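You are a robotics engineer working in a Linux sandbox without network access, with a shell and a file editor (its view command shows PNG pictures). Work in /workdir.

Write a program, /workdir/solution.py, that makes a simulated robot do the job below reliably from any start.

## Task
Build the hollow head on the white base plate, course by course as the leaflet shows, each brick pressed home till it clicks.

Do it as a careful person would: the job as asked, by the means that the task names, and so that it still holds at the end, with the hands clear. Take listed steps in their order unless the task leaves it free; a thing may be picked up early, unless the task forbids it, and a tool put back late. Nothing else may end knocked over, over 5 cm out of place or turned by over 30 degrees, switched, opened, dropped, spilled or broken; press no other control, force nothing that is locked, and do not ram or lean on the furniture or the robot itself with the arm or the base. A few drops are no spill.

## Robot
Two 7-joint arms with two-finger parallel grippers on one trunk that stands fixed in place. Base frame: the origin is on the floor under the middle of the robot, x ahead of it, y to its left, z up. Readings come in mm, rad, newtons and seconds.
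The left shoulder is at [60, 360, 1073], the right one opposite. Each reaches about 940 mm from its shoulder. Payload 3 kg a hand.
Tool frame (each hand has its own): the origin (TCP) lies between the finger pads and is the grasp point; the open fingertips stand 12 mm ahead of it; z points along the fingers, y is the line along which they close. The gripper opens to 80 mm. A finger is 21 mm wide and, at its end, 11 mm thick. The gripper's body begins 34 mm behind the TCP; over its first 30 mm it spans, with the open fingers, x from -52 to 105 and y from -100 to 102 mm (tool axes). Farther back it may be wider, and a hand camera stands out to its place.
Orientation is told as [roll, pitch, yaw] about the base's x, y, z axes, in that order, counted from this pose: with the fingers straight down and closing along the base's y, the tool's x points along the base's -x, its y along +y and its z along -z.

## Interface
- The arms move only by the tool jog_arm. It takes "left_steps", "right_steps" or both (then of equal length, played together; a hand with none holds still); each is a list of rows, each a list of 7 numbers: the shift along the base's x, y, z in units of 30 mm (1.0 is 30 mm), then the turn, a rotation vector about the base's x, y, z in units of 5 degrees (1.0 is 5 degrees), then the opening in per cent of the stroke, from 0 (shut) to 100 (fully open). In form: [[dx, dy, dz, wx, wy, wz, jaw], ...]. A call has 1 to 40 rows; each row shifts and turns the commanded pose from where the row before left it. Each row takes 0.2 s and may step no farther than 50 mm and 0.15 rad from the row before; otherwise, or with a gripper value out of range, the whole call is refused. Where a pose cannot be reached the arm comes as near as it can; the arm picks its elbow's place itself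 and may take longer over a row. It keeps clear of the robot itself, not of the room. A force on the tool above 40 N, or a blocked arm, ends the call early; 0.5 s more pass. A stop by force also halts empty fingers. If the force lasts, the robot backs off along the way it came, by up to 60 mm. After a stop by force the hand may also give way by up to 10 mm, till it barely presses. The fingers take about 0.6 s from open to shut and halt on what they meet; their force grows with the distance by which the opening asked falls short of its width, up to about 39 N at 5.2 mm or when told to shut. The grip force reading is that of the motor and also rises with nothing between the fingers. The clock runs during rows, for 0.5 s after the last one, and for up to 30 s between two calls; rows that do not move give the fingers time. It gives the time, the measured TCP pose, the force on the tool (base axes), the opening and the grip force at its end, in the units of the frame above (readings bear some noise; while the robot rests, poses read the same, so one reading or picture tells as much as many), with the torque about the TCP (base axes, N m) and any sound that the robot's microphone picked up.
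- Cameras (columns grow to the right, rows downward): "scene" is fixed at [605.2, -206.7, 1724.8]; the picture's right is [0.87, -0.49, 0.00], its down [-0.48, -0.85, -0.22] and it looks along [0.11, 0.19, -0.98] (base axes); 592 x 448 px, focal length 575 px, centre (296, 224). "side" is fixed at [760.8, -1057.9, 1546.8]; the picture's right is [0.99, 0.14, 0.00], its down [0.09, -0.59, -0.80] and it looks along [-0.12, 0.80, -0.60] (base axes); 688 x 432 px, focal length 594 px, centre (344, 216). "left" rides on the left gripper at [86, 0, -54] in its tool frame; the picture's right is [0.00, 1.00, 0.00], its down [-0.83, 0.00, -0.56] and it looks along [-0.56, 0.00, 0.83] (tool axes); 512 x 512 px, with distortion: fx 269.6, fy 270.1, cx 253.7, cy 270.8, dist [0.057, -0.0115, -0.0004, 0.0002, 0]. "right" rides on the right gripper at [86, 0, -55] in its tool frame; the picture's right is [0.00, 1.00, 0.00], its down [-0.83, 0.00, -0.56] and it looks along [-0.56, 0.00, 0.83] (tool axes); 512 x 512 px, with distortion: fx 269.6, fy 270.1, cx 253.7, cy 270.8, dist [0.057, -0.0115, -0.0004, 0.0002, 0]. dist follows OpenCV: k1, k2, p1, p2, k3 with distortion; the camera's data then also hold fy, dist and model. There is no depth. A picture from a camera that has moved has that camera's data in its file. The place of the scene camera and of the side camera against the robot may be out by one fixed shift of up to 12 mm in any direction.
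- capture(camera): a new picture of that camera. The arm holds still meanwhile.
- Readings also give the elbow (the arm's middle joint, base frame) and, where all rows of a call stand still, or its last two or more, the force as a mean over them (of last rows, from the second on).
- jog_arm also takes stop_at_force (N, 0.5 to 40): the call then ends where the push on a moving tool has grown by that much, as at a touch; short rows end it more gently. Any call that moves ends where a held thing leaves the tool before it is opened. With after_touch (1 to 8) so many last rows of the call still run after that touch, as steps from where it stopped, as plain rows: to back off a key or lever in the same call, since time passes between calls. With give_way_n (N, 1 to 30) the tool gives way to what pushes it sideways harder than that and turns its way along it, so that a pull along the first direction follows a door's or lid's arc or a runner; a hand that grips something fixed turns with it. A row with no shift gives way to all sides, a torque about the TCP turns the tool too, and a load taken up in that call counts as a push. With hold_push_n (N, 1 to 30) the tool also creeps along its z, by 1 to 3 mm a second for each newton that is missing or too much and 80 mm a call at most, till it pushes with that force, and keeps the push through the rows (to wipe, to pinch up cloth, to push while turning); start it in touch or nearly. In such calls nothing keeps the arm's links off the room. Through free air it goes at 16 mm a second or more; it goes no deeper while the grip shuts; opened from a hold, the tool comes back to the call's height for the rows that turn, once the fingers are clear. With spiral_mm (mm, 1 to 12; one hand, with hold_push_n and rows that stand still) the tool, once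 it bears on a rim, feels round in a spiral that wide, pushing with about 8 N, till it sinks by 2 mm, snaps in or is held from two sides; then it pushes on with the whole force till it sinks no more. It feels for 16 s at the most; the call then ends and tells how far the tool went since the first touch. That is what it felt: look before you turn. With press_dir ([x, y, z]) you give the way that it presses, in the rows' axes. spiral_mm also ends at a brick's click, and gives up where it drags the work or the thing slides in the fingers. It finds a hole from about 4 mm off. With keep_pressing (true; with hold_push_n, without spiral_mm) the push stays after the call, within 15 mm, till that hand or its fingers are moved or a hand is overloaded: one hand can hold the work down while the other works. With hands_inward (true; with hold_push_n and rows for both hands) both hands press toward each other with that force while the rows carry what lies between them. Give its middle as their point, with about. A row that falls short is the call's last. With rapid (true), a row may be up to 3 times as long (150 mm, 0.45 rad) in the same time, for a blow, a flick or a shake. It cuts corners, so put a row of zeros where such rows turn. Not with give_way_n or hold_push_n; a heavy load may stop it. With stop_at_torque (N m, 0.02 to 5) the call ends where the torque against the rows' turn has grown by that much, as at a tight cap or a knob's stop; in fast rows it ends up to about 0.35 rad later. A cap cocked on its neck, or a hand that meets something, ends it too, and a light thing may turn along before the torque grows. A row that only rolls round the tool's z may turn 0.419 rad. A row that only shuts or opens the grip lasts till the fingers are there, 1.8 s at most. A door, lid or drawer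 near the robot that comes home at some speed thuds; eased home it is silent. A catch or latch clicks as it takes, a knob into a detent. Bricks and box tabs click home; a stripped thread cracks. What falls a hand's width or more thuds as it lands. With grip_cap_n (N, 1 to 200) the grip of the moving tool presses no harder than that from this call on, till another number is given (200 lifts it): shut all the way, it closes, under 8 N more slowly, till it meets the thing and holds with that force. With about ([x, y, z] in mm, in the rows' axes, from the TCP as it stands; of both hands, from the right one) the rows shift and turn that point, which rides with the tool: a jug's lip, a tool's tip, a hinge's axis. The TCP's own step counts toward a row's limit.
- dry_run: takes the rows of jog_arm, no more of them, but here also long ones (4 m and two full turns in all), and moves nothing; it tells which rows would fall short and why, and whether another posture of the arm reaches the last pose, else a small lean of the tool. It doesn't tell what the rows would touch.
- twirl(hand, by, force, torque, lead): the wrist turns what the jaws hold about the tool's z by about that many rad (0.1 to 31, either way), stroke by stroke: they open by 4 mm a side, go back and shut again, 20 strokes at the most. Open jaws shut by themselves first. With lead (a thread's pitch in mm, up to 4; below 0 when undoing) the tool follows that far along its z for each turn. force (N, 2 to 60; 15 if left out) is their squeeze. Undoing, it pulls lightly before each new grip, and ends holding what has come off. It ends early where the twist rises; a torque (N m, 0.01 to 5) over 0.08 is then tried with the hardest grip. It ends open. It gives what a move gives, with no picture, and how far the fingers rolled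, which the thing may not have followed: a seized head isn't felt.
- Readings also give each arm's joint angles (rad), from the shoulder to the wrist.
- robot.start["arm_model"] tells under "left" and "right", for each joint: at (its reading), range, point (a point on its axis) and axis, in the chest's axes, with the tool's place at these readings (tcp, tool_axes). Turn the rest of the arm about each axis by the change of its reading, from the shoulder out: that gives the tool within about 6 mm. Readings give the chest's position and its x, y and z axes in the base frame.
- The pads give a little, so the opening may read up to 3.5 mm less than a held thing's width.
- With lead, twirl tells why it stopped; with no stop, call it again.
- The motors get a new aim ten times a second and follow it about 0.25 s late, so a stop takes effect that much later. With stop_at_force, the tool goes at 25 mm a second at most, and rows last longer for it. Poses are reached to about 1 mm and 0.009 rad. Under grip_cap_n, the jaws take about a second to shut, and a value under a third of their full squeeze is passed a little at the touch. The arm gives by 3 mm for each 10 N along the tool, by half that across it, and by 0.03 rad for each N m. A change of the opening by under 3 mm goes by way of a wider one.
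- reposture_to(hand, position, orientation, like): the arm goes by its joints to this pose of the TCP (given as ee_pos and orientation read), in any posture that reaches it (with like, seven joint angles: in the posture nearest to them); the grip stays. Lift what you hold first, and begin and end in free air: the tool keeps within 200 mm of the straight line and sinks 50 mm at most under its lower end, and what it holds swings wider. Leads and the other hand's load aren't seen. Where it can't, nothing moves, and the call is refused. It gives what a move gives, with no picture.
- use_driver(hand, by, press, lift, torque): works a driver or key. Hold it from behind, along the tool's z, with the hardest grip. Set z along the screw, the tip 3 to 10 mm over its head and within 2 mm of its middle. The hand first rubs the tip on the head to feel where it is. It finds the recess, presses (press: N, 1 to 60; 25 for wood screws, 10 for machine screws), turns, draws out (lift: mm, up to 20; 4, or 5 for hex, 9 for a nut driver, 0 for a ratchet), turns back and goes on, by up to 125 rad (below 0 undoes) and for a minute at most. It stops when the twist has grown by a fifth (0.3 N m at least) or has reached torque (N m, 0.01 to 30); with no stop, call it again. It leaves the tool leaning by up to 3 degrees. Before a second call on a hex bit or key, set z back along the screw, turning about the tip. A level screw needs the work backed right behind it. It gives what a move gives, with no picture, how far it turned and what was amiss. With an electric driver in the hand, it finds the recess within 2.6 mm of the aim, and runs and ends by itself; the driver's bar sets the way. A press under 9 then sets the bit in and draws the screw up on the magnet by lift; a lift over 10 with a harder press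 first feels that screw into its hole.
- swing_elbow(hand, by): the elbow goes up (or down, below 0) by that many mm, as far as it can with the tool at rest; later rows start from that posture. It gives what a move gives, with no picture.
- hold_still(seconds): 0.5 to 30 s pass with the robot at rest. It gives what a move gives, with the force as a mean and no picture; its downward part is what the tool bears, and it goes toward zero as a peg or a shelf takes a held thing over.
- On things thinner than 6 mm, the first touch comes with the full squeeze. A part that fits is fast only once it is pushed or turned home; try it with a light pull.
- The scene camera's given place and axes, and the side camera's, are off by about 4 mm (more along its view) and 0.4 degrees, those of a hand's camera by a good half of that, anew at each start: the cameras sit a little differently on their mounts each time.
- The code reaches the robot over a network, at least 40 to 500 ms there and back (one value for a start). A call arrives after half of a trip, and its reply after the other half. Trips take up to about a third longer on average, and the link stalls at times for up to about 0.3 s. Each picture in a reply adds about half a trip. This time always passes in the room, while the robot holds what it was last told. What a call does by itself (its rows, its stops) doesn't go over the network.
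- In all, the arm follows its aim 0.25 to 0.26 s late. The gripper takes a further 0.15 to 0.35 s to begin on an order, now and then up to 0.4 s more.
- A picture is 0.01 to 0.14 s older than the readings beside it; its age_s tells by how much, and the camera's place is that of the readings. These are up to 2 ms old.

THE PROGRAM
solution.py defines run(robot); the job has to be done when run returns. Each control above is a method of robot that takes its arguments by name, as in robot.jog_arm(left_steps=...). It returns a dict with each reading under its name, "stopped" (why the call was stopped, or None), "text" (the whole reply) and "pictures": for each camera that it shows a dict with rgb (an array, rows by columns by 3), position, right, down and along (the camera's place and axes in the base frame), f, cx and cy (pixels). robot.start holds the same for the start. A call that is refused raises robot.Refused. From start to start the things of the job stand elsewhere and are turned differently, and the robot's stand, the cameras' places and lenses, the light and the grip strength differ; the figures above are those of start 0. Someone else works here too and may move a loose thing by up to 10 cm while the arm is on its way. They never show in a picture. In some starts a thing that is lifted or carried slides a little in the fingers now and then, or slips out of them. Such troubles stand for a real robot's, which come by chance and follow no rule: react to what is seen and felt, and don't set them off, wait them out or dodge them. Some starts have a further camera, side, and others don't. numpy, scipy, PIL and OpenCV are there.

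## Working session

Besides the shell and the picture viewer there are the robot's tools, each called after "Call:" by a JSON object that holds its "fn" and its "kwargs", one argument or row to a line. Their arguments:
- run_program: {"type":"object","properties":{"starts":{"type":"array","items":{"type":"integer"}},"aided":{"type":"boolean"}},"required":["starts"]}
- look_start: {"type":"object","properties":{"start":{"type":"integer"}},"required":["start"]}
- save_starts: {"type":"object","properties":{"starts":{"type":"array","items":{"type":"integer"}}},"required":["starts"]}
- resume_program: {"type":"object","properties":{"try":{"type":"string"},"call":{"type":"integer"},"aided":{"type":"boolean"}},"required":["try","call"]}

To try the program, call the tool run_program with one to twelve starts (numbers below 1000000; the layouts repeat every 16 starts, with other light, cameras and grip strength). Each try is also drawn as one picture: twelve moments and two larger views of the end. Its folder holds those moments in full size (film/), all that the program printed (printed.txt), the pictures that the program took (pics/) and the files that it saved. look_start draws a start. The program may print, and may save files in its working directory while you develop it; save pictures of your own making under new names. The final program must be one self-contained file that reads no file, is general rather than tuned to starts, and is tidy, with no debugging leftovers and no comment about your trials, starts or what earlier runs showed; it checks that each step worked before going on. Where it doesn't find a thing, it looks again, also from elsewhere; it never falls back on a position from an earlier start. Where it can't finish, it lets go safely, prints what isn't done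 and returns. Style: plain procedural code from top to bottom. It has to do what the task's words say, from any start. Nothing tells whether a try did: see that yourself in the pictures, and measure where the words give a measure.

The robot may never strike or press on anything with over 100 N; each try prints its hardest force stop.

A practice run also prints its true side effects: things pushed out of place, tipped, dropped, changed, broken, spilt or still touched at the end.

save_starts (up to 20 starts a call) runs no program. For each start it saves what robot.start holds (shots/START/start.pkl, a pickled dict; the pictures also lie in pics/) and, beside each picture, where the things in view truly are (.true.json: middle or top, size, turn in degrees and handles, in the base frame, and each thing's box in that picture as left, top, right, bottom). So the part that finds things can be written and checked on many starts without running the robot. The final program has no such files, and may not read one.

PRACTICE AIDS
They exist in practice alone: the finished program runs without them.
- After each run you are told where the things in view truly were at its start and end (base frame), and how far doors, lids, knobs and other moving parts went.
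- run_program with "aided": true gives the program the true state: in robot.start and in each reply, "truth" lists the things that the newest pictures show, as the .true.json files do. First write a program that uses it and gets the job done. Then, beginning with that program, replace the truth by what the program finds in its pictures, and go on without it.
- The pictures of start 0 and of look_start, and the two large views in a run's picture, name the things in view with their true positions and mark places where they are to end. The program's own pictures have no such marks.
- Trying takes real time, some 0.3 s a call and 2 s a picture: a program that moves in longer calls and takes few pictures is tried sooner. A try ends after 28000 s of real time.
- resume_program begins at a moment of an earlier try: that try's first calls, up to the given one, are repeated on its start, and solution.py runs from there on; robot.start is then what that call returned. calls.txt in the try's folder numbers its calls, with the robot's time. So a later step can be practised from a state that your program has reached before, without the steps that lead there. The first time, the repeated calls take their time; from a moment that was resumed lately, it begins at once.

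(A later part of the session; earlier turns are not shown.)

```bash
cd /workdir; cat dev/p2_vision.py; cat dev/t5.py; cat dev/truth.py
```

```text
# ---------------------------------------------------------------- pictures

def make_view(picture):
    """A picture with its camera's pose, its lens and the maps that the searches share."""
    camera = pose(picture["position"])
    camera[:3, :3] = Rotation.from_matrix(np.c_[picture["right"], picture["down"], picture["along"]]).as_matrix()
    lens = np.r_[picture["f"], picture.get("fy", picture["f"]), picture["cx"], picture["cy"],
                 picture.get("dist", np.zeros(5))]
    rgb = np.asarray(picture["rgb"], np.float32)
    soft = np.log(cv2.GaussianBlur(rgb, (0, 0), 0.6) + 8)
    warmth = soft[..., 0] - soft[..., 2]
    counts, edges = np.histogram(warmth[soft[..., 0] > 4.2], bins=65, range=(0, 1.3))
    wood = edges[np.argmax(gaussian_filter1d(counts * (edges[:-1] - 0.2).clip(0), 4))]
    return SimpleNamespace(rgb=rgb, camera=camera, lens=lens, warmth=warmth, light=soft[..., 0], wood=wood, hand=[])


def lens_map(lens, points):
    """Pixels of points given in the camera's axes."""
    fx, fy, cx, cy, k1, k2, p1, p2, k3 = lens
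    depth = np.maximum(points[..., 2], 1.0)
    x, y = (points[..., 0] / depth).clip(-1.6, 1.6), (points[..., 1] / depth).clip(-1.6, 1.6)
    r2 = x * x + y * y
    gain = 1 + r2 * (k1 + r2 * (k2 + r2 * k3))
    return np.stack([cx + fx * (x * gain + 2 * p1 * x * y + p2 * (r2 + 2 * x * x)),
                     cy + fy * (y * gain + p1 * (r2 + 2 * y * y) + 2 * p2 * x * y)], -1)


def project(view, points):
    return lens_map(view.lens, put(inv(view.camera), points))


def on_level(view, pixels, z):
    """Where the rays through pixels meet the level plane at height z."""
    fx, fy, cx, cy = view.lens[:4]
    matrix = np.array([[fx, 0, cx], [0, fy, cy], [0, 0, 1]])
    flat = cv2.undistortPoints(np.asarray(pixels, float).reshape(-1, 1, 2), matrix, view.lens[4:])[:, 0]
    rays = np.c_[flat, np.ones(len(flat))] @ view.camera[:3, :3].T
    return view.camera[:3, 3] + rays * ((z - view.camera[2, 3]) / np.minimum(rays[:, 2:], -1e-3))


def sample(image, pixels, outside=0.0):
    pixels = np.asarray(pixels, np.float32)
    values = cv2.remap(image, pixels.reshape(-1, pixels.shape[-2], 2), None, cv2.INTER_LINEAR,
                       borderMode=cv2.BORDER_CONSTANT, borderValue=outside)
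    return values.reshape(pixels.shape[:-1] + image.shape[2:])


def covered(view, solids=()):
    """The pixels that these solids, or the camera's own hand, hide."""
    mask = np.zeros(view.warmth.shape, np.uint8)
    for corners in list(solids) + view.hand:
        outline = cv2.convexHull((project(view, corners) * 16).round().astype(np.int32))
        cv2.fillConvexPoly(mask, outline, 1, shift=4)
    return mask


def whiteness(view):
    """About 1 on white things, 0 on wood and on dark things."""
    wood = abs(view.warmth - view.wood) < 0.15
    bright = view.light > np.median(view.light[wood]) - 0.7 if wood.any() else True
    return (((view.wood - view.warmth - 0.1) / 0.2).clip(0, 1) * bright).astype(np.float32)


def search_plate(view, heights, solids=()):
    """Rough pose of the plate, as a white rectangle on a ground that is not white, or None."""
    white, seen = whiteness(view), 1 - covered(view, solids).astype(np.float32)
    cell = 3.0
    xs, ys, near = np.arange(100, 1000, cell), np.arange(-800, 800, cell), np.arange(-32, 33) * cell
    stamps = []
    for yaw in np.radians(np.arange(0, 180, 4)):
        local = put(level(0, 0, 0, -yaw), grid(near, near, [0]))[:, :2]
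        beyond = (abs(local) - PLATE_HALF).max(1).reshape(len(near), -1)
        inner, outer = (beyond < -1) & (beyond > -12), (beyond > 1) & (beyond < 12)
        stamps.append((yaw, (inner / inner.sum() - outer / outer.sum()).astype(np.float32)))
    best, found = 0.55, None
    for z in heights:
        pixels = project(view, grid(xs, ys, [z])).reshape(len(xs), len(ys), 2)
        weight = sample(seen, pixels)
        top = (sample(white, pixels) - 0.5) * weight
        for yaw, stamp in stamps:
            _, score, _, (j, i) = cv2.minMaxLoc(cv2.matchTemplate(top, stamp, cv2.TM_CCORR))
            if score > best:
                best, found = score, level(xs[i + 32], ys[j + 32], z, yaw)
    return found


def search_leaflet(views, plate):
    """Pose of the middle of the leaflet's foot (x along it, y into the leaflet), or None."""
    slope = np.array([0, np.cos(LEAFLET_LEAN), np.sin(LEAFLET_LEAN)])
    across, up = np.linspace(-0.47, 0.47, 12) * LEAFLET_WIDE, np.linspace(0.08, 0.9, 6) * LEAFLET_HIGH

    def rim(margin):
        points = [(a, -margin) for a in across] + [(s * (LEAFLET_WIDE / 2 + margin), b) for s in (-1, 1) for b in up]
        return np.array([(a, 0, 2) + b * slope for a, b in points])

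    def stands(trials, points):
        cos, sin = np.cos(trials[:, :1]), np.sin(trials[:, :1])
        x, y = points[:, 0] + trials[:, 1:2], points[:, 1] + trials[:, 2:3]
        return np.stack([cos * x - sin * y, sin * x + cos * y, points[:, 2] + 0 * x], -1) + plate[:3, 3]

    maps = [(view, cv2.morphologyEx(whiteness(view), cv2.MORPH_CLOSE, np.ones((5, 5))),
             (abs(view.warmth - view.wood) < 0.25).astype(np.float32)) for view in views]
    trials = grid(np.radians(np.arange(0, 360, 5)), np.arange(-400, 401, 30), np.arange(40, 460, 15))
    for margin, step in ((16, 1.0), (10, 0.4), (6, 0.2), (5, 0.1)):
        score = np.zeros(len(trials))
        for view, white, wood in maps:
            for part in np.array_split(np.arange(len(trials)), len(trials) // 20000 + 1):
                score[part] += (sample(white, project(view, stands(trials[part], rim(-margin))))
                                * sample(wood, project(view, stands(trials[part], rim(margin))))).mean(1)
        best = trials[np.argsort(-score)[:6]]
        nearby = np.linspace(-1, 1, 7) * step
        trials = (best[:, None] + grid(nearby * 0.07, nearby * 30, nearby * 15)).reshape(-1, 3)
    if score.max() < 0.4:
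        return None
    return level(*stands(best[:1], np.zeros((1, 3)))[0, 0], best[0, 0])


def fit_outline(view, outline, start, points):
    """Slides and turns a convex thing on its level till it fills an outline; gives pose and misfit in mm."""
    angles = np.arange(32) * np.pi / 16
    ways = np.c_[np.cos(angles), np.sin(angles)]
    reach = (outline @ ways.T).max(0) + 0.3

    def misfit(v):
        model = project(view, put(level(v[0], v[1], 0) @ start @ level(0, 0, 0, v[2]), points))
        return np.r_[(model @ ways.T).max(0) + v[3] - reach, 4 * v[3]]

    fit = least_squares(misfit, np.zeros(4), x_scale=(1, 1, 0.1, 1), max_nfev=12)
    scale = norm(start[:3, 3] - view.camera[:3, 3]) / view.lens[0]
    return level(*fit.x[:2], 0) @ start @ level(0, 0, 0, fit.x[2]), np.sqrt(np.mean(fit.fun ** 2)) * scale


def search_bricks(view, table, solids=()):
    """The bricks that lie on bare wood in a picture."""
    hidden = covered(view, solids) > 0
    wood = ((abs(view.warmth - view.wood) < 0.2) & (view.light > 3.9) & ~hidden).astype(np.float32)
    weight = cv2.GaussianBlur(wood, (0, 0), 12) + 1e-4
    warmer = view.warmth - (cv2.GaussianBlur(view.warmth * wood, (0, 0), 12) + 1e-4 * view.wood) / weight
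    lighter = view.light - (cv2.GaussianBlur(view.light * wood, (0, 0), 12) + 1e-4 * 5) / weight
    masks = {"black": (warmer < -0.25) | ((lighter < -0.85) & (warmer < 0.35)),
             "yellow": (warmer > 0.4) & (lighter > -0.85)}
    blocked = cv2.dilate(np.pad(hidden[1:-1, 1:-1], 1, constant_values=True).astype(np.uint8), np.ones((3, 3))) > 0
    bricks = []
    for colour, mask in masks.items():
        mask = binary_fill_holes(cv2.morphologyEx((mask & ~hidden).astype(np.uint8), cv2.MORPH_CLOSE, np.ones((3, 3))))
        mask = cv2.morphologyEx(mask.astype(np.uint8), cv2.MORPH_OPEN, np.ones((3, 3)))
        count, labels, stats, middles = cv2.connectedComponentsWithStats(mask)
        for label in range(1, count):
            if not 25 < stats[label, cv2.CC_STAT_AREA] < 30000:
                continue
            blob = (labels == label).astype(np.uint8)
            outline = cv2.convexHull(cv2.findNonZero(blob))[:, 0].astype(float)
            spots = on_level(view, outline, table + COURSE / 2)
            (x, y), sides, turn = cv2.minAreaRect(spots[:, :2].astype(np.float32))
            ring = cv2.dilate(blob, np.ones((11, 11))) > cv2.dilate(blob, np.ones((5, 5)))
            if (min(sides) < 10 or max(sides) > 80 or blocked[blob > 0].any()
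                    or np.mean(abs(warmer[ring]) < 0.3) < 0.55
                    or blob.sum() < 0.75 * cv2.contourArea(outline.astype(np.float32))):
                continue
            fits = []
            for length in sorted({row[2] for row in PLAN if row[1] == colour}):
                points = np.vstack(brick_solids(length))
                for yaw in np.radians(turn) + np.arange(4) * np.pi / 4:
                    place, misfit = fit_outline(view, outline, level(x, y, table, yaw), points)
                    fits.append(SimpleNamespace(colour=colour, length=length, pose=place, misfit=misfit))
            brick = min(fits, key=lambda fit: fit.misfit)
            brick.grain = norm(brick.pose[:3, 3] - view.camera[:3, 3]) / view.lens[0]
            if brick.misfit < 2.5:
                bricks.append(brick)
    return bricks


import pickle,sys,time,json
exec(open('p1_head.py').read());exec(open('p2_vision.py').read())
from truth import things
np.set_printoptions(linewidth=200,suppress=True,precision=1)
vis=[]
for s in map(int,sys.argv[1:]):
    d=pickle.load(open(f'../shots/{s}/start.pkl','rb'));T=things(s)
    pl=[t for t in T if 'plate' in t['name']][0];W=level(*pl['centre'][:2],743.2,np.radians(pl['yaw']))
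    V={c:make_view(p) for c,p in d['pictures'].items()}
    for h in HANDS:
        H=pose(d[h+'_ee_pos'])@FINGERS_DOWN;V[h].hand=[put(H,f) for f in finger_solids(80)]
    t=time.time();P=search_plate(V['scene'],np.arange(600,901,25));t1=time.time()
    Lf=search_leaflet([V['scene']],W);t2=time.time()
    print(s,'wood',[round(v.wood,2) for v in V.values()],'plate',None if P is None else (P[:3,3]-W[:3,3],round(np.degrees(wrapped(yaw_of(P)-yaw_of(W),np.pi)))),'leaf',None if Lf is None else (Lf[:3,3],round(np.degrees(yaw_of(Lf)))),round(t1-t,1),round(t2-t1,1))
    if Lf is not None:
        print('    plate',put(inv(Lf),W[:3,3])[:2],'near',[put(inv(Lf),t['centre'])[:2].round().tolist() for t in T if put(inv(Lf),t['centre'])[1]>-100 and abs(put(inv(Lf),t['centre'])[0])<330])
    for c in ('scene','left','right'):
        t=time.time();B=search_bricks(V[c],740);out=[];good=0;err=[]
        for b in B:
            m=min(T,key=lambda t:norm(t['centre'][:2]-b.pose[:2,3]));e=norm(m['centre'][:2]-b.pose[:2,3])
            if e<20 and b.colour in m['name'] and m['size'][0]==8*b.length: good+=1;err.append((e,abs(np.degrees(wrapped(yaw_of(b.pose)-np.radians(m['yaw']),np.pi/(2 if b.length==2 else 1)))),b.misfit))
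            else: out.append((b.colour[0],b.length,m['name'] if e<20 else '',round(b.misfit,1)))
        print('   ',c,good,np.max(err,0) if err else '',[tuple(map(str,o)) for o in out],round(time.time()-t,1))
        if c=='scene':
            im=d['pictures'][c]['rgb'].copy()
            for b in B: cv2.polylines(im,[cv2.convexHull(project(V[c],put(b.pose,brick_solids(b.length)[0])).round().astype('i'))],True,(255,0,0))
            if Lf is not None:
                q=[(a*210,b*148.5,b*257+2) for a,b in[(-1,0),(1,0),(1,1),(-1,1)]];cv2.polylines(im,[project(V[c],put(Lf,q)).round().astype('i')],True,(0,0,255))
            cv2.imwrite(f'../view/det{s}.png',im[...,::-1])
import json,glob,pickle,numpy as np
def things(s):
    T={}
    for f in glob.glob(f'/workdir/shots/{s}/pics/*.true.json'):
        for t in json.load(open(f))['things']:
            T[(t['name'],tuple(t['centre']))]=t
    return list(T.values())
if __name__=='__main__':
    import cv2
    for s in range(16):
        T=things(s)
        SL=np.array([60,360]);SR=np.array([60,-360])
        d=lambda t:(np.linalg.norm(t['centre'][:2]-SL),np.linalg.norm(t['centre'][:2]-SR))
        pl=[t for t in T if 'plate' in t['name']][0]
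        B=[t for t in T if 'brick' in t['name']]
        def outline(t):
            a=np.radians(t['yaw']);R=np.array([[np.cos(a),-np.sin(a)],[np.sin(a),np.cos(a)]])
            u=np.linspace(-.5,.5,30);o=np.ones(30)*.5
            P=np.vstack([np.c_[u,o],np.c_[u,-o],np.c_[o,u],np.c_[-o,u]])*t['size'][:2]
            return P@R.T+t['centre'][:2]
        gap=lambda a,b:np.linalg.norm(outline(a)[:,None]-outline(b)[None],axis=2).min()
        print(s,'plate',np.round(d(pl)),'far',sorted(int(min(d(t))) for t in B)[-3:],'near',sorted(int(min(d(t))) for t in B)[0],'gaps',sorted(int(gap(a,b)) for i,a in enumerate(B) for b in B[:i])[:3],'to plate',sorted(int(gap(a,pl)) for a in B)[:2])
```

```bash
cd /workdir; cat dev/v0.py; cat dev/v1.py; cat dev/x0.py
```

```text
import numpy as np, cv2
from scipy.spatial.transform import Rotation as Rot
from scipy.ndimage import gaussian_filter1d, map_coordinates
from scipy.optimize import least_squares
R0=np.diag([-1.,1,-1])
def frame(R=np.eye(3),p=(0,0,0)):
    T=np.eye(4);T[:3,:3]=R;T[:3,3]=p;return T
def twist(v): return frame(Rot.from_rotvec(v[3:]).as_matrix(),v[:3])
def untwist(T): return np.r_[T[:3,3],Rot.from_matrix(T[:3,:3]).as_rotvec()]
def flat(x,y,z,a): return twist(np.array([x,y,z,0,0,a]))
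inv=np.linalg.inv
def put(T,P): return P@T[:3,:3].T+T[:3,3]
def camframe(c):
    return frame(Rot.from_matrix(np.c_[c['right'],c['down'],c['along']]).as_matrix(),c['position'])
def tool(r,h): return frame(Rot.from_euler('xyz',r[h+'_orientation']).as_matrix()@R0,r[h+'_ee_pos'])
def project(c,P):
    x,y=P[...,0]/P[...,2],P[...,1]/P[...,2]
    k1,k2,p1,p2,k3=c.get('dist',np.zeros(5));r2=x*x+y*y
    g=1+r2*(k1+r2*(k2+r2*k3))
    return np.stack([c['cx']+c['f']*(x*g+2*p1*x*y+p2*(r2+2*x*x)),c['cy']+c.get('fy',c['f'])*(y*g+p1*(r2+2*y*y)+2*p2*x*y)],-1)
def plate_marks(eye):
    P=[];D=[];K=[]
    for ax,(a,b) in enumerate([(56,48),(48,56)]):
        for s in(-1,1):
            for t in np.arange(-a+2,a-1,2.):
                p=np.zeros(3);p[ax]=t;p[1-ax]=s*b
                d=np.zeros(3);d[ax]=1
                o=np.zeros(3);o[1-ax]=s
                P.append(p);D.append((d,o));K.append(0)
    for x in np.arange(-52,53,8.):
        for y in np.arange(-44,45,8.):
            a0=np.arctan2(eye[1]-y,eye[0]-x)
            for a in a0+np.radians([-50,0,50]):
                P.append([x+2.4*np.cos(a),y+2.4*np.sin(a),.85]);D.append(([-np.sin(a),np.cos(a),0],[np.cos(a),np.sin(a),0]));K.append(1)
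    return np.array(P),np.array(D),np.array(K)
def search(img,c,T,P,D,K,reach):
    u=project(c,put(T,P));t=project(c,put(T,P+.1*D[:,0]))-u;o=project(c,put(T,P+.1*D[:,1]))-u
    t/=np.linalg.norm(t,axis=1)[:,None];n=np.c_[t[:,1],-t[:,0]];n*=np.sign((n*o).sum(1))[:,None]
    s=np.arange(-reach-3,reach+3.01,.25)
    G=u[:,None,None]+n[:,None,None]*s[None,:,None,None]+t[:,None,None]*np.array([-1,0,1.])[None,None,:,None]
    v=cv2.remap(img,G[...,0].reshape(len(u),-1).astype('f'),G[...,1].reshape(len(u),-1).astype('f'),cv2.INTER_CUBIC).reshape(G.shape[:3]).mean(2)
    e=np.where(K[:,None]==0,-4*gaussian_filter1d(v,3,1,order=1),16*gaussian_filter1d(v,4,1,order=2))/(v.mean(1)[:,None]+10)
    e=e[:,11:-11];s=s[11:-11]
    i=e[:,1:-1].argmax(1)+1;j=np.arange(len(u));a,b,cc=e[j,i-1],e[j,i],e[j,i+1]
    ok=(b>a)&(b>cc)&(b>.02)&(u.min(1)>8)&(u.max(1)<503)
    off=s[i]+.125*(a-cc)/np.minimum(a-2*b+cc,-1e-9)
    return u+n*off[:,None],n,ok,b
def fit_plate(c,T,kinds=(0,1),fingers=True):
    img=c['rgb'][...,2].astype('f')
    for reach in (12,6,2,1.5,1.5):
        P,D,K=plate_marks(inv(T)[:3,3])
        m=np.isin(K,kinds if reach<5 else [0]);P,D,K=P[m],D[m],K[m]
        q,n,ok,b=search(img,c,T,P,D,K,reach)
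        ok&=~((q[:,1]>345)&(abs(q[:,0]-253)>90))
        P,q,n,K=P[ok],q[ok],n[ok],K[ok]
        f=lambda v:((project(c,put(T@twist(v),P))-q)*n).sum(1)
        v=least_squares(f,np.zeros(6),loss='cauchy',f_scale=max(.2,reach/8),x_scale=[1,1,1,.01,.01,.01]).x
        r=f(v);T=T@twist(v)
    return T,(P,q,n,K,r)
from v0 import *
import itertools
def corners(lo,hi): return np.array(list(itertools.product(*zip(lo,hi))),float)
def studs(n):
    a=np.arange(12)*np.pi/6
    ring=np.c_[2.4*np.cos(a),2.4*np.sin(a),0*a]
    return [np.vstack([ring+[x,y,9.6],ring+[x,y,11.3]]) for x in (np.arange(n)-(n-1)/2)*8 for y in (-4,4)]
def fingers(opening):
    return [corners((-10.5,s*opening/2,-7),(10.5,s*(opening/2+13),12)) for s in (-1,1)]+[corners((-10.5,s*(opening/2+3),-40),(10.5,s*(opening/2+26),-5)) for s in (-1,1)]
def cover(c,solids):
    m=np.zeros(c['rgb'].shape[:2],'u1')
    for P in solids:
        cv2.fillConvexPoly(m,cv2.convexHull((project(c,P)*16).round().astype('i')),1,shift=4)
    return m
def brick_marks(n,eye):
    half=np.array([4*n-.1,7.9,4.8]);mid=np.array([0,0,4.8]);P=[];D=[]
    e=eye-mid;I=np.eye(3)
    for ax in range(3):
        i,j=(ax+1)%3,(ax+2)%3
        for si in(-1,1):
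            for sj in(-1,1):
                fi,fj=si*e[i]>half[i],sj*e[j]>half[j]
                if fi!=fj:
                    for t in np.linspace(1-half[ax],half[ax]-1,int(2*half[ax])):
                        P.append(mid+I[ax]*t+I[i]*si*half[i]+I[j]*sj*half[j]);D.append((I[ax],I[j]*sj if fi else I[i]*si))
    return np.array(P),np.array(D)
def fit_brick(c,T,n,others,sig,reaches=(8,4,2,1.5)):
    img=255-c['rgb'][...,2].astype('f')
    T0=T;v=np.zeros(6)
    for reach in reaches:
        P,D=brick_marks(n,inv(T)[:3,3])
        D[:,1]=np.cross(D[:,0],P-inv(T)[:3,3]);D[:,1]*=(np.sign((D[:,1]*(P-[0,0,4.8])).sum(1))/np.linalg.norm(D[:,1],axis=1))[:,None]
        m=cover(c,others+[put(T,s) for s in studs(n)])
        q,nn,ok,b=search(img,c,T,P,D,np.zeros(len(P)),reach)
        u=project(c,put(T,P))
        for d in(0,2,4):
            w=np.clip(u+nn*d,0,511).round().astype(int);ok&=m[w[:,1],w[:,0]]==0
        P,q,nn=P[ok],q[ok],nn[ok]
        f=lambda v:np.r_[((project(c,put(T0@twist(v),P))-q)*nn).sum(1),v/sig*.3]
        v=least_squares(f,v,loss='cauchy',f_scale=max(.3,reach/4),x_scale=[1,1,1,.05,.05,.05]).x
        T=T0@twist(v)
    return T,(P,q,nn,f(v)[:-6])
import pickle
np.set_printoptions(linewidth=200,suppress=True,precision=2)
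M=twist(np.array([86,0,-54.4,-0.467,-0.47,1.519]))@twist(np.array([0.02,-0.54,-0.70,-1.32e-3,5.56e-3,-2.79e-3]))
W=flat(552.0,-12.08,743.2,.0125)
G={};LOG=[]
h='right'
def jog(rows,h='right',**kw):
    r=G['robot'].jog_arm(**{h+'_steps':[[float(x) for x in q] for q in rows]},**kw);G['r']=r;LOG.append(r)
    return r
def move(T,jaw,h='right',step=35,still=1,**kw):
    A=G[h];w=Rot.from_matrix(T[:3,:3]@A[:3,:3].T).as_rotvec();d=T[:3,3]-A[:3,3]
    n=int(max(np.linalg.norm(d)/step,np.linalg.norm(w)/0.12))+1
    r=jog([list(d/n/30)+list(np.degrees(w)/n/5)+[jaw]]*n+[[0]*6+[jaw]]*still,h,**kw)
    H=tool(r,h);G[h]=H if r['stopped'] or np.linalg.norm(H[:3,3]-T[:3,3])>2.5 else T
    return r
def settle(T,jaw,tol=.3):
    move(T,jaw)
    for i in range(15):
        H=tool(G['r'],h);e=T[:3,3]-H[:3,3];w=Rot.from_matrix(T[:3,:3]@H[:3,:3].T).as_rotvec()
        if np.linalg.norm(e[:2])<tol and abs(e[2])<.6 and np.linalg.norm(w)<.006: break
        jog([list(e*.7/30)+list(np.degrees(w)*.7/5)+[jaw],[0]*6+[jaw]])
    G[h]=T
    return i
def cap():
    r=G['robot'].capture(camera=h);LOG.append(r);return r['pictures'][h]
def up(d): return frame(p=(0,0,d))
def show(tag,T):
    r=G['r'];e=untwist(inv(T@frame(R0))@tool(r,h)@frame(R0))
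    print(tag,e[:3],(e[3:]*1e3).round(),r[h+'_ft_force'],r[h+'_ft_torque'],r['stopped'],{k:v for k,v in r.items() if not k.startswith(('left','right','chest','truth','pictures','text','stopped'))})
def pick(x,y,yaw,n,off=0,tip=3.):
    B=flat(x,y,740,np.radians(yaw))
    move(up(80)@G[h],40);move(up(60)@B@frame(R0),40);c=cap();C=tool(G['r'],h)@M
    F=[put(inv(M),p) for p in fingers(32)]
    B=C@fit_brick(c,inv(C)@B,n,F,np.array([3,3,.01,1e-4,1e-4,.1]))[0]
    settle(B@frame(R0,(off,0,12+tip)),40,.6)
    jog([[0]*6+[0]]*6);I=inv(tool(G['r'],h))@B
    I=frame(R0,(I[0,3],0,I[2,3]))
    move(up(40)@G[h],0);c=cap()
    F=[put(inv(M),p) for p in fingers(15)]
    J=M@fit_brick(c,inv(M)@I,n,F,np.array([3,1,.01,1e-3,1e-3,.03]))[0]
    print('in hand',I[:3,3],untwist(J@frame(R0))*[1,1,1,1e3,1e3,1e3],G['r'][h+'_opening'])
    return J
def begin(robot):
    G['robot']=robot;G['r']=robot.start
    for a in('left','right'):G[a]=tool(robot.start,a)
    move(frame(R0,(350,480,1100)),100,'left')
```

View /workdir/view/det0.png

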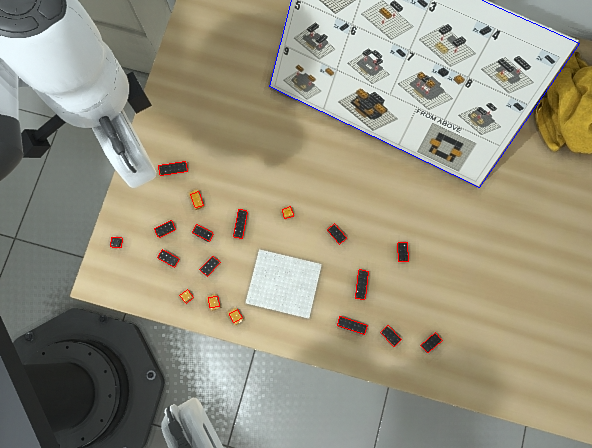

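```bash
cd /workdir; ls runs/006_start6 runs/006_start6/pics runs/004_start6/pics runs/003_start6/pics; cat runs/006_start6/printed.txt | cut -c1-220 | head -80; ls pics; cat shots/0/pics/000_scene.true.json | head -c 1500
```

```text
runs/003_start6/pics:
000_left.json
000_left.png
000_right.json
000_right.png
000_scene.json
000_scene.png
000_side.json
000_side.png
004_right.json
004_right.png
006_right.json
006_right.png
008_right.json
008_right.png
011_right.json
011_right.png
013_right.json
013_right.png
015_right.json
015_right.png
018_right.json
018_right.png
020_right.json
020_right.png
022_right.json
022_right.png
025_right.json
025_right.png
027_right.json
027_right.png
029_right.json
029_right.png
032_right.json
032_right.png

runs/004_start6/pics:
000_left.json
000_left.png
000_right.json
000_right.png
000_scene.json
000_scene.png
000_side.json
000_side.png
004_right.json
004_right.png
006_right.json
006_right.png
008_right.json
008_right.png
010_right.json
010_right.png
013_right.json
013_right.png
015_right.json
015_right.png
018_right.json
018_right.png
020_right.json
020_right.png
023_right.json
023_right.png
025_right.json
025_right.png
092_right.json
092_right.png
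094_right.json
094_right.png
096_right.json
096_right.png
099_right.json
099_right.png
101_right.json
101_right.png
103_right.json
103_right.png
105_right.json
105_right.png

runs/006_start6:
calls.txt
film
film.png
log.pkl
pics
printed.txt
solution.py

runs/006_start6/pics:
000_left.json
000_left.png
000_right.json
000_right.png
000_scene.json
000_scene.png
000_side.json
000_side.png
005_right.json
005_right.png
015_right.json
015_right.png
037_right.json
037_right.png
059_right.json
059_right.png
092_right.json
092_right.png
122_right.json
122_right.png
129_right.json
129_right.png
in hand [-0.21  0.   15.3 ] [-0.51  0.04 15.31 -0.    0.53 -2.21] 14.5
offset 2 4
hover [0.15 2.22 3.99] [-2.  3. -1.] [0.1, -1.0, 0.4] [-0.02, -0.03, 0.01] None {'t': 24.1}
    [-0.05  2.32  2.3 ] [-2.  3. -1.] [0.3, 0.9, -0.7] [0.04, -0.03, -0.04] None {'t': 25.0}
    [0.05 2.32 1.5 ] [-2.  3. -1.] [0.6, 0.2, 0.3] [-0.01, -0.01, -0.02] None {'t': 26.0}
    [0.05 2.32 1.5 ] [-2.  3. -1.] [0.2, 0.6, 1.0] [-0.02, -0.02, -0.03] None {'t': 27.0}
    [0.05 2.42 1.5 ] [-2.  1. -1.] [-0.9, -0.3, 1.9] [0.02, -0.01, -0.02] None {'t': 28.0}
    [-0.35  2.83  1.5 ] [-2.  1. -1.] [0.4, -0.7, 2.7] [0.07, -0.02, -0.03] None {'t': 29.0}
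    [-0.25  2.93  1.5 ] [-2. -1. -1.] [-1.3, -1.2, 5.9] [0.0, -0.05, -0.02] None {'t': 29.9}
    [-0.05  3.02  1.5 ] [ 0. -1. -1.] [-1.2, -1.7, 7.7] [0.02, -0.04, 0.0] None {'t': 30.9}
    [-0.05  3.02  1.5 ] [ 0. -1. -1.] [-1.5, -0.6, 6.8] [0.0, -0.07, 0.03] None {'t': 31.9}
    [-0.05  3.02  1.5 ] [ 0. -2. -1.] [-0.4, 0.4, 9.0] [0.0, -0.11, 0.01] None {'t': 32.9}
    [-0.05  3.02  1.5 ] [ 0. -2. -1.] [-0.4, 0.4, 8.8] [-0.01, -0.11, -0.02] None {'t': 33.9}
    [-0.05  3.02  1.5 ] [-0. -4. -1.] [-0.8, -0.2, 10.2] [0.03, -0.07, -0.04] None {'t': 34.9}
    [-0.05  3.02  1.5 ] [ 0. -2. -1.] [-2.5, -0.9, 12.8] [-0.03, -0.1, 0.02] None {'t': 35.8}
offset 1.5 4
hover [-0.26  1.53  3.7 ] [-2.  3. -1.] [-0.5, -0.4, -0.2] [0.0, -0.01, 0.0] None {'t': 41.8}
    [-0.26  1.53  3.6 ] [-2.  3. -1.] [0.4, 0.7, -0.2] [0.01, -0.01, 0.02] None {'t': 42.8}
    [-0.46  1.33  2.5 ] [-2.  3. -1.] [0.1, 0.0, -0.3] [0.02, 0.0, 0.0] None {'t': 43.8}
    [-0.16  1.52  1.6 ] [-2.  3. -1.] [-0.4, -0.1, -0.1] [-0.01, 0.0, 0.03] None {'t': 44.8}
    [-0.06  1.62  1.4 ] [-2.  1. -1.] [0.1, -0.2, 2.2] [-0.02, -0.03, 0.01] None {'t': 45.8}
    [-0.06  1.62  1.4 ] [-2.  1. -1.] [1.2, 0.2, 2.5] [0.01, -0.06, -0.01] None {'t': 46.7}
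    [-0.06  1.62  1.4 ] [-3.  1. -1.] [-2.2, -1.1, 4.5] [0.01, -0.03, -0.01] None {'t': 47.7}
    [0.04 1.72 1.4 ] [-3. -1. -1.] [-2.2, -0.4, 7.8] [-0.05, -0.08, -0.02] None {'t': 48.7}
    [0.04 1.72 1.4 ] [-3. -1. -1.] [-1.6, -1.0, 6.8] [-0.04, -0.08, 0.02] None {'t': 49.7}
    [0.24 1.82 1.39] [-3. -3. -3.] [-2.0, -1.0, 9.8] [-0.09, -0.08, -0.03] None {'t': 50.6}
    [0.44 1.92 1.39] [-3. -3. -3.] [-3.6, -1.4, 11.5] [-0.13, -0.08, -0.03] None {'t': 51.6}
    [0.44 1.92 1.39] [-3. -3. -3.] [-2.3, -1.1, 12.0] [-0.11, -0.07, -0.02] None {'t': 52.6}
    [0.44 1.92 1.39] [-3. -3. -1.] [-4.3, -0.4, 16.0] [-0.13, -0.01, -0.05] None {'t': 53.6}
offset 1.1 13
hover [-0.06  1.22  3.6 ] [-1.  3.  1.] [-0.1, 0.7, -0.1] [0.0, -0.01, -0.03] None {'t': 68.4}
    [0.04 1.42 3.5 ] [-1.  3.  1.] [1.0, 0.1, 0.5] [0.02, 0.02, -0.03] None {'t': 69.4}
    [0.04 1.42 2.5 ] [-1.  3.  1.] [0.0, 0.2, 0.3] [-0.03, 0.0, 0.03] None {'t': 70.3}
    [-0.47  0.53  1.5 ] [-1.  3.  1.] [-0.1, -0.5, 0.2] [-0.01, 0.04, 0.01] None {'t': 71.3}
    [0.54 1.42 1.39] [-1.  1.  1.] [0.2, -0.2, 1.8] [0.01, -0.04, 0.01] None {'t': 72.3}
    [0.44 1.42 1.39] [-1.  1.  1.] [1.2, 0.2, 2.5] [0.02, -0.09, 0.02] None {'t': 73.3}
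    [0.34 1.32 1.39] [-2. -1. -0.] [0.0, 1.2, 4.4] [-0.03, -0.07, 0.03] None {'t': 74.3}
    [0.34 1.32 1.39] [-2. -1. -0.] [0.6, 0.3, 4.4] [0.01, -0.03, 0.03] None {'t': 75.2}
    [0.34 1.32 1.39] [-2. -3. -0.] [0.2, 0.7, 5.9] [-0.01, -0.08, 0.01] None {'t': 76.2}
    [0.44 1.42 1.29] [-4. -3. -1.] [-2.3, 0.1, 9.8] [-0.08, -0.11, -0.07] None {'t': 77.2}
    [0.54 1.52 1.29] [-4. -3. -1.] [-2.7, -1.5, 9.4] [-0.1, -0.07, -0.04] None {'t': 78.2}
    [0.54 1.42 1.29] [-2. -3. -0.] [-0.2, 0.2, 10.6] [-0.1, -0.04, -0.04] None {'t': 79.2}
    [0.54 1.52 1.29] [-4. -3. -1.] [-0.5, -1.8, 12.0] [-0.12, -0.02, 0.0] None {'t': 80.1}
offset 0.8 11
hover [-0.27  0.93  3.4 ] [-2.  1. -0.] [0.4, 0.3, -0.2] [0.01, 0.03, -0.01] None {'t': 93.0}
    [-0.37  1.03  3.3 ] [-2.  2. -0.] [0.5, -0.5, 0.6] [0.02, 0.02, 0.01] None {'t': 94.0}
    [-0.27  1.03  2.4 ] [-2.  2. -0.] [-0.4, 0.2, 0.1] [-0.02, 0.02, 0.01] None {'t': 95.0}
    [-0.27  1.23  1.5 ] [-2.  2. -0.] [0.7, 1.1, 0.2] [0.02, 0.01, 0.01] None {'t': 95.9}
    [0.44 2.02 1.19] [-2.  1. -0.] [0.0, -0.2, 1.3] [0.04, 0.0, 0.01] None {'t': 96.9}
    [-0.76  1.63  1.2 ] [-2.  1. -0.] [1.1, 0.2, 2.7] [0.0, -0.06, -0.03] None {'t': 97.9}
    [-0.76  1.63  1.2 ] [-2.  1. -0.] [-1.0, -1.2, 5.0] [0.03, -0.02, -0.01] None {'t': 98.9}
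    [-0.76  1.63  1.1 ] [-2.  1. -0.] [-2.0, -1.0, 7.1] [-0.04, 0.03, 0.01] None {'t': 99.8}
    [-0.66  1.63  1.1 ] [-2.  1. -0.] [-1.3, -0.6, 8.3] [0.03, -0.02, -0.02] None {'t': 100.8}
    [-0.06  1.92  1.  ] [ 0.  1. -0.] [-2.4, -0.7, 8.8] [0.01, 0.06, -0.01] None {'t': 101.8}
    [-0.06  1.92  1.  ] [ 0.  1. -0.] [-2.0, -0.9, 9.1] [0.01, 0.02, 0.02] None {'t': 102.8}
    [0.24 2.12 0.99] [-2.  1. -0.] [-3.1, -2.3, 10.7] [-0.03, 0.01, 0.0] None {'t': 103.8}
    [0.24 2.12 0.89] [ 2. -3. -0.] [-0.9, -1.1, 12.4] [-0.02, -0.01, -0.02] None {'t': 104.7}
push 15 [0.24 2.12 0.89] [ 2. -3. -0.] [-2.7, -1.8, 16.0] [-0.06, 0.04, -0.05] None {'t': 106.6}
push 22 [0.34 2.22 0.69] [ 2. -4. -0.] [-5.7, -2.7, 22.4] [-0.09, 0.07, 0.03] None {'t': 108.4}
push 30 [ 1.35  3.01 -0.61] [ 2. -4. -0.] [-7.1, -5.4, 29.2] [-0.11, 0.2, 0.0] None {'t': 110.2, 'heard': 'click'}
t: 110.2
left_ee_pos: [349.3, 479.5, 1101.4]
left_orientation: [0.0, 0.0, 0.0]
left_ft_force: [0.4, -0.5, -0.1]
left_mean force: [0.03, -0.17, 0.0]
left_ft_torque: [0.01, -0.03, 0.02]
left_opening: 79.9
left_grip_force: 0.1
left_joint angles: [-0.051, -0.817, -0.286, 2.679, -0.218, 1.265, -0.183]
left_elbow: [-116.4, 376.2, 1347.8]
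right_ee_pos: [553.1, -33.1, 757.9]
right_orientation: [0.002, -0.005, 0.01]
right_ft_force: [-7.1, -5.4, 29.2]
right_mean force: [-7.3, -4.59, 28.8]
right_ft_torque: [-0.11, 0.2, 0.0]
right_opening: 14.5
right_grip_force: 37.1
right_joint angles: [0.489, 0.663, 0.089, 2.021, -0.126, 0.457, 0.661]
right_elbow: [287.5, -233.0, 1271.1]
right joints allow a turn about the tool's z of: [2.094, -4.887]
{"time_s": 0.0, "things": [{"name": "white base plate", "centre": [637.0, -100.0, 742.0], "size": [112.0, 96.0, 5.0], "yaw": -43.0, "tilt": 0, "foot_top_z": [740.0, 745.0], "box": [246, 249, 322, 319]}, {"name": "black two-by-four brick", "centre": [749.0, -267.0, 746.0], "size": [32.0, 16.0, 11.0], "yaw": 108.0, "tilt": 0, "foot_top_z": [740.0, 751.0], "box": [380, 326, 401, 346]}, {"name": "yellow two-by-four brick", "centre": [574.0, 106.0, 746.0], "size": [32.0, 16.0, 11.0], "yaw": -97.0, "tilt": 0, "foot_top_z": [740.0, 751.0], "box": [189, 190, 204, 210]}, {"name": "black two-by-four brick", "centre": [802.0, -309.0, 746.0], "size": [32.0, 16.0, 11.0], "yaw": 10.0, "tilt": 0, "foot_top_z": [740.0, 751.0], "box": [420, 333, 442, 353]}, {"name": "black two-by-four brick", "centre": [843.0, -155.0, 746.0], "size": [32.0, 16.0, 11.0], "yaw": -121.0, "tilt": 0, "foot_top_z": [740.0, 751.0], "box": [398, 243, 408, 262]}, {"name": "black two-by-six brick", "centre": [621.0, 29.0, 746.0], "size": [48.0, 16.0, 11.0], "yaw": 50.0, "tilt": 0, "foot_top_z": [740.0, 751.0], "box": [233, 210, 248, 238]}, {"name": "black two-by-six brick", "centre": [751.0, -168.0, 746.0], "size": [48.0, 16.0, 11.0], "yaw": 50.0, "tilt": 0, "foot_top_z": [740.0, 751.0], "box": [355, 270, 368, 300]}, {"name": "black two-by-six brick", "centre": [565.0, 179.0, 746.0], "size": [48.0, 16.0, 11.0], "yaw": -21.0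, "tilt": 0, "foot_top_z": [740.0, 751.0], "box": [159, 162, 187, 175]}, {"name": "black two-by-s
```

```bash
cd /workdir; python3 -c "
import cv2,numpy as np
f=['005','015','037','059','122','129']
I=[cv2.imread(f'runs/006_start6/pics/{n}_right.png') for n in f]
cv2.imwrite('view/a.png',np.vstack([np.hstack(I[:3]),np.hstack(I[3:])]))
"; cat runs/006_start6/pics/129_right.json; cat solution.py | tail -30
```

```text
{"position": [466.3, -35.3, 828.1], "right": [-0.0112, 0.9999, -0.0017], "down": [0.8239, 0.0102, 0.5666], "along": [0.5666, 0.0049, -0.824], "f": 269.6, "cx": 253.7, "cy": 270.8, "fy": 270.1, "dist": [0.057, -0.0115, -0.0004, 0.0002, 0], "model": "radial", "age_s": 0.113}    jog([[0]*6+[0]]*6);I=inv(tool(G['r'],h))@B
    I=frame(R0,(I[0,3],0,I[2,3]))
    move(up(40)@G[h],0);c=cap()
    F=[put(inv(M),p) for p in fingers(15)]
    J=M@fit_brick(c,inv(M)@I,n,F,np.array([3,1,.01,1e-3,1e-3,.03]))[0]
    print('in hand',I[:3,3],untwist(J@frame(R0))*[1,1,1,1e3,1e3,1e3],G['r'][h+'_opening'])
    return J
def begin(robot):
    G['robot']=robot;G['r']=robot.start
    for a in('left','right'):G[a]=tool(robot.start,a)
    move(frame(R0,(350,480,1100)),100,'left')
def run(robot):
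    begin(robot)
    J=pick(665,-121,16,4)
    T=W@frame(p=(0,-24,0))@inv(J)
    move(up(20)@T,0)
    for off in (2,1.5,1.1,.8,.5,0):
        print('offset',off,settle(up(3.5)@T@frame(p=(0,off,0)),0));show('hover',T)
        for k in range(12):
            r=jog([[0,0,-.7/30,0,0,0,0],[0]*7]);show('   ',T)
            if r[h+'_ft_force'][2]>14 or r['stopped']: break
        cap()
        if tool(r,h)[2,3]-T[2,3]<.9: break
        G[h]=tool(r,h);move(up(6)@G[h],0)
    for f in (15,22,30):
        r=jog([[0]*7]*6,hold_push_n=f);show('push %d'%f,T)
    print(r['text'])
    G[h]=tool(r,h)
    jog([[0]*6+[30]]*4);show('open',T);move(up(30)@G[h],30);cap()
    pickle.dump(LOG,open('log.pkl','wb'))
```

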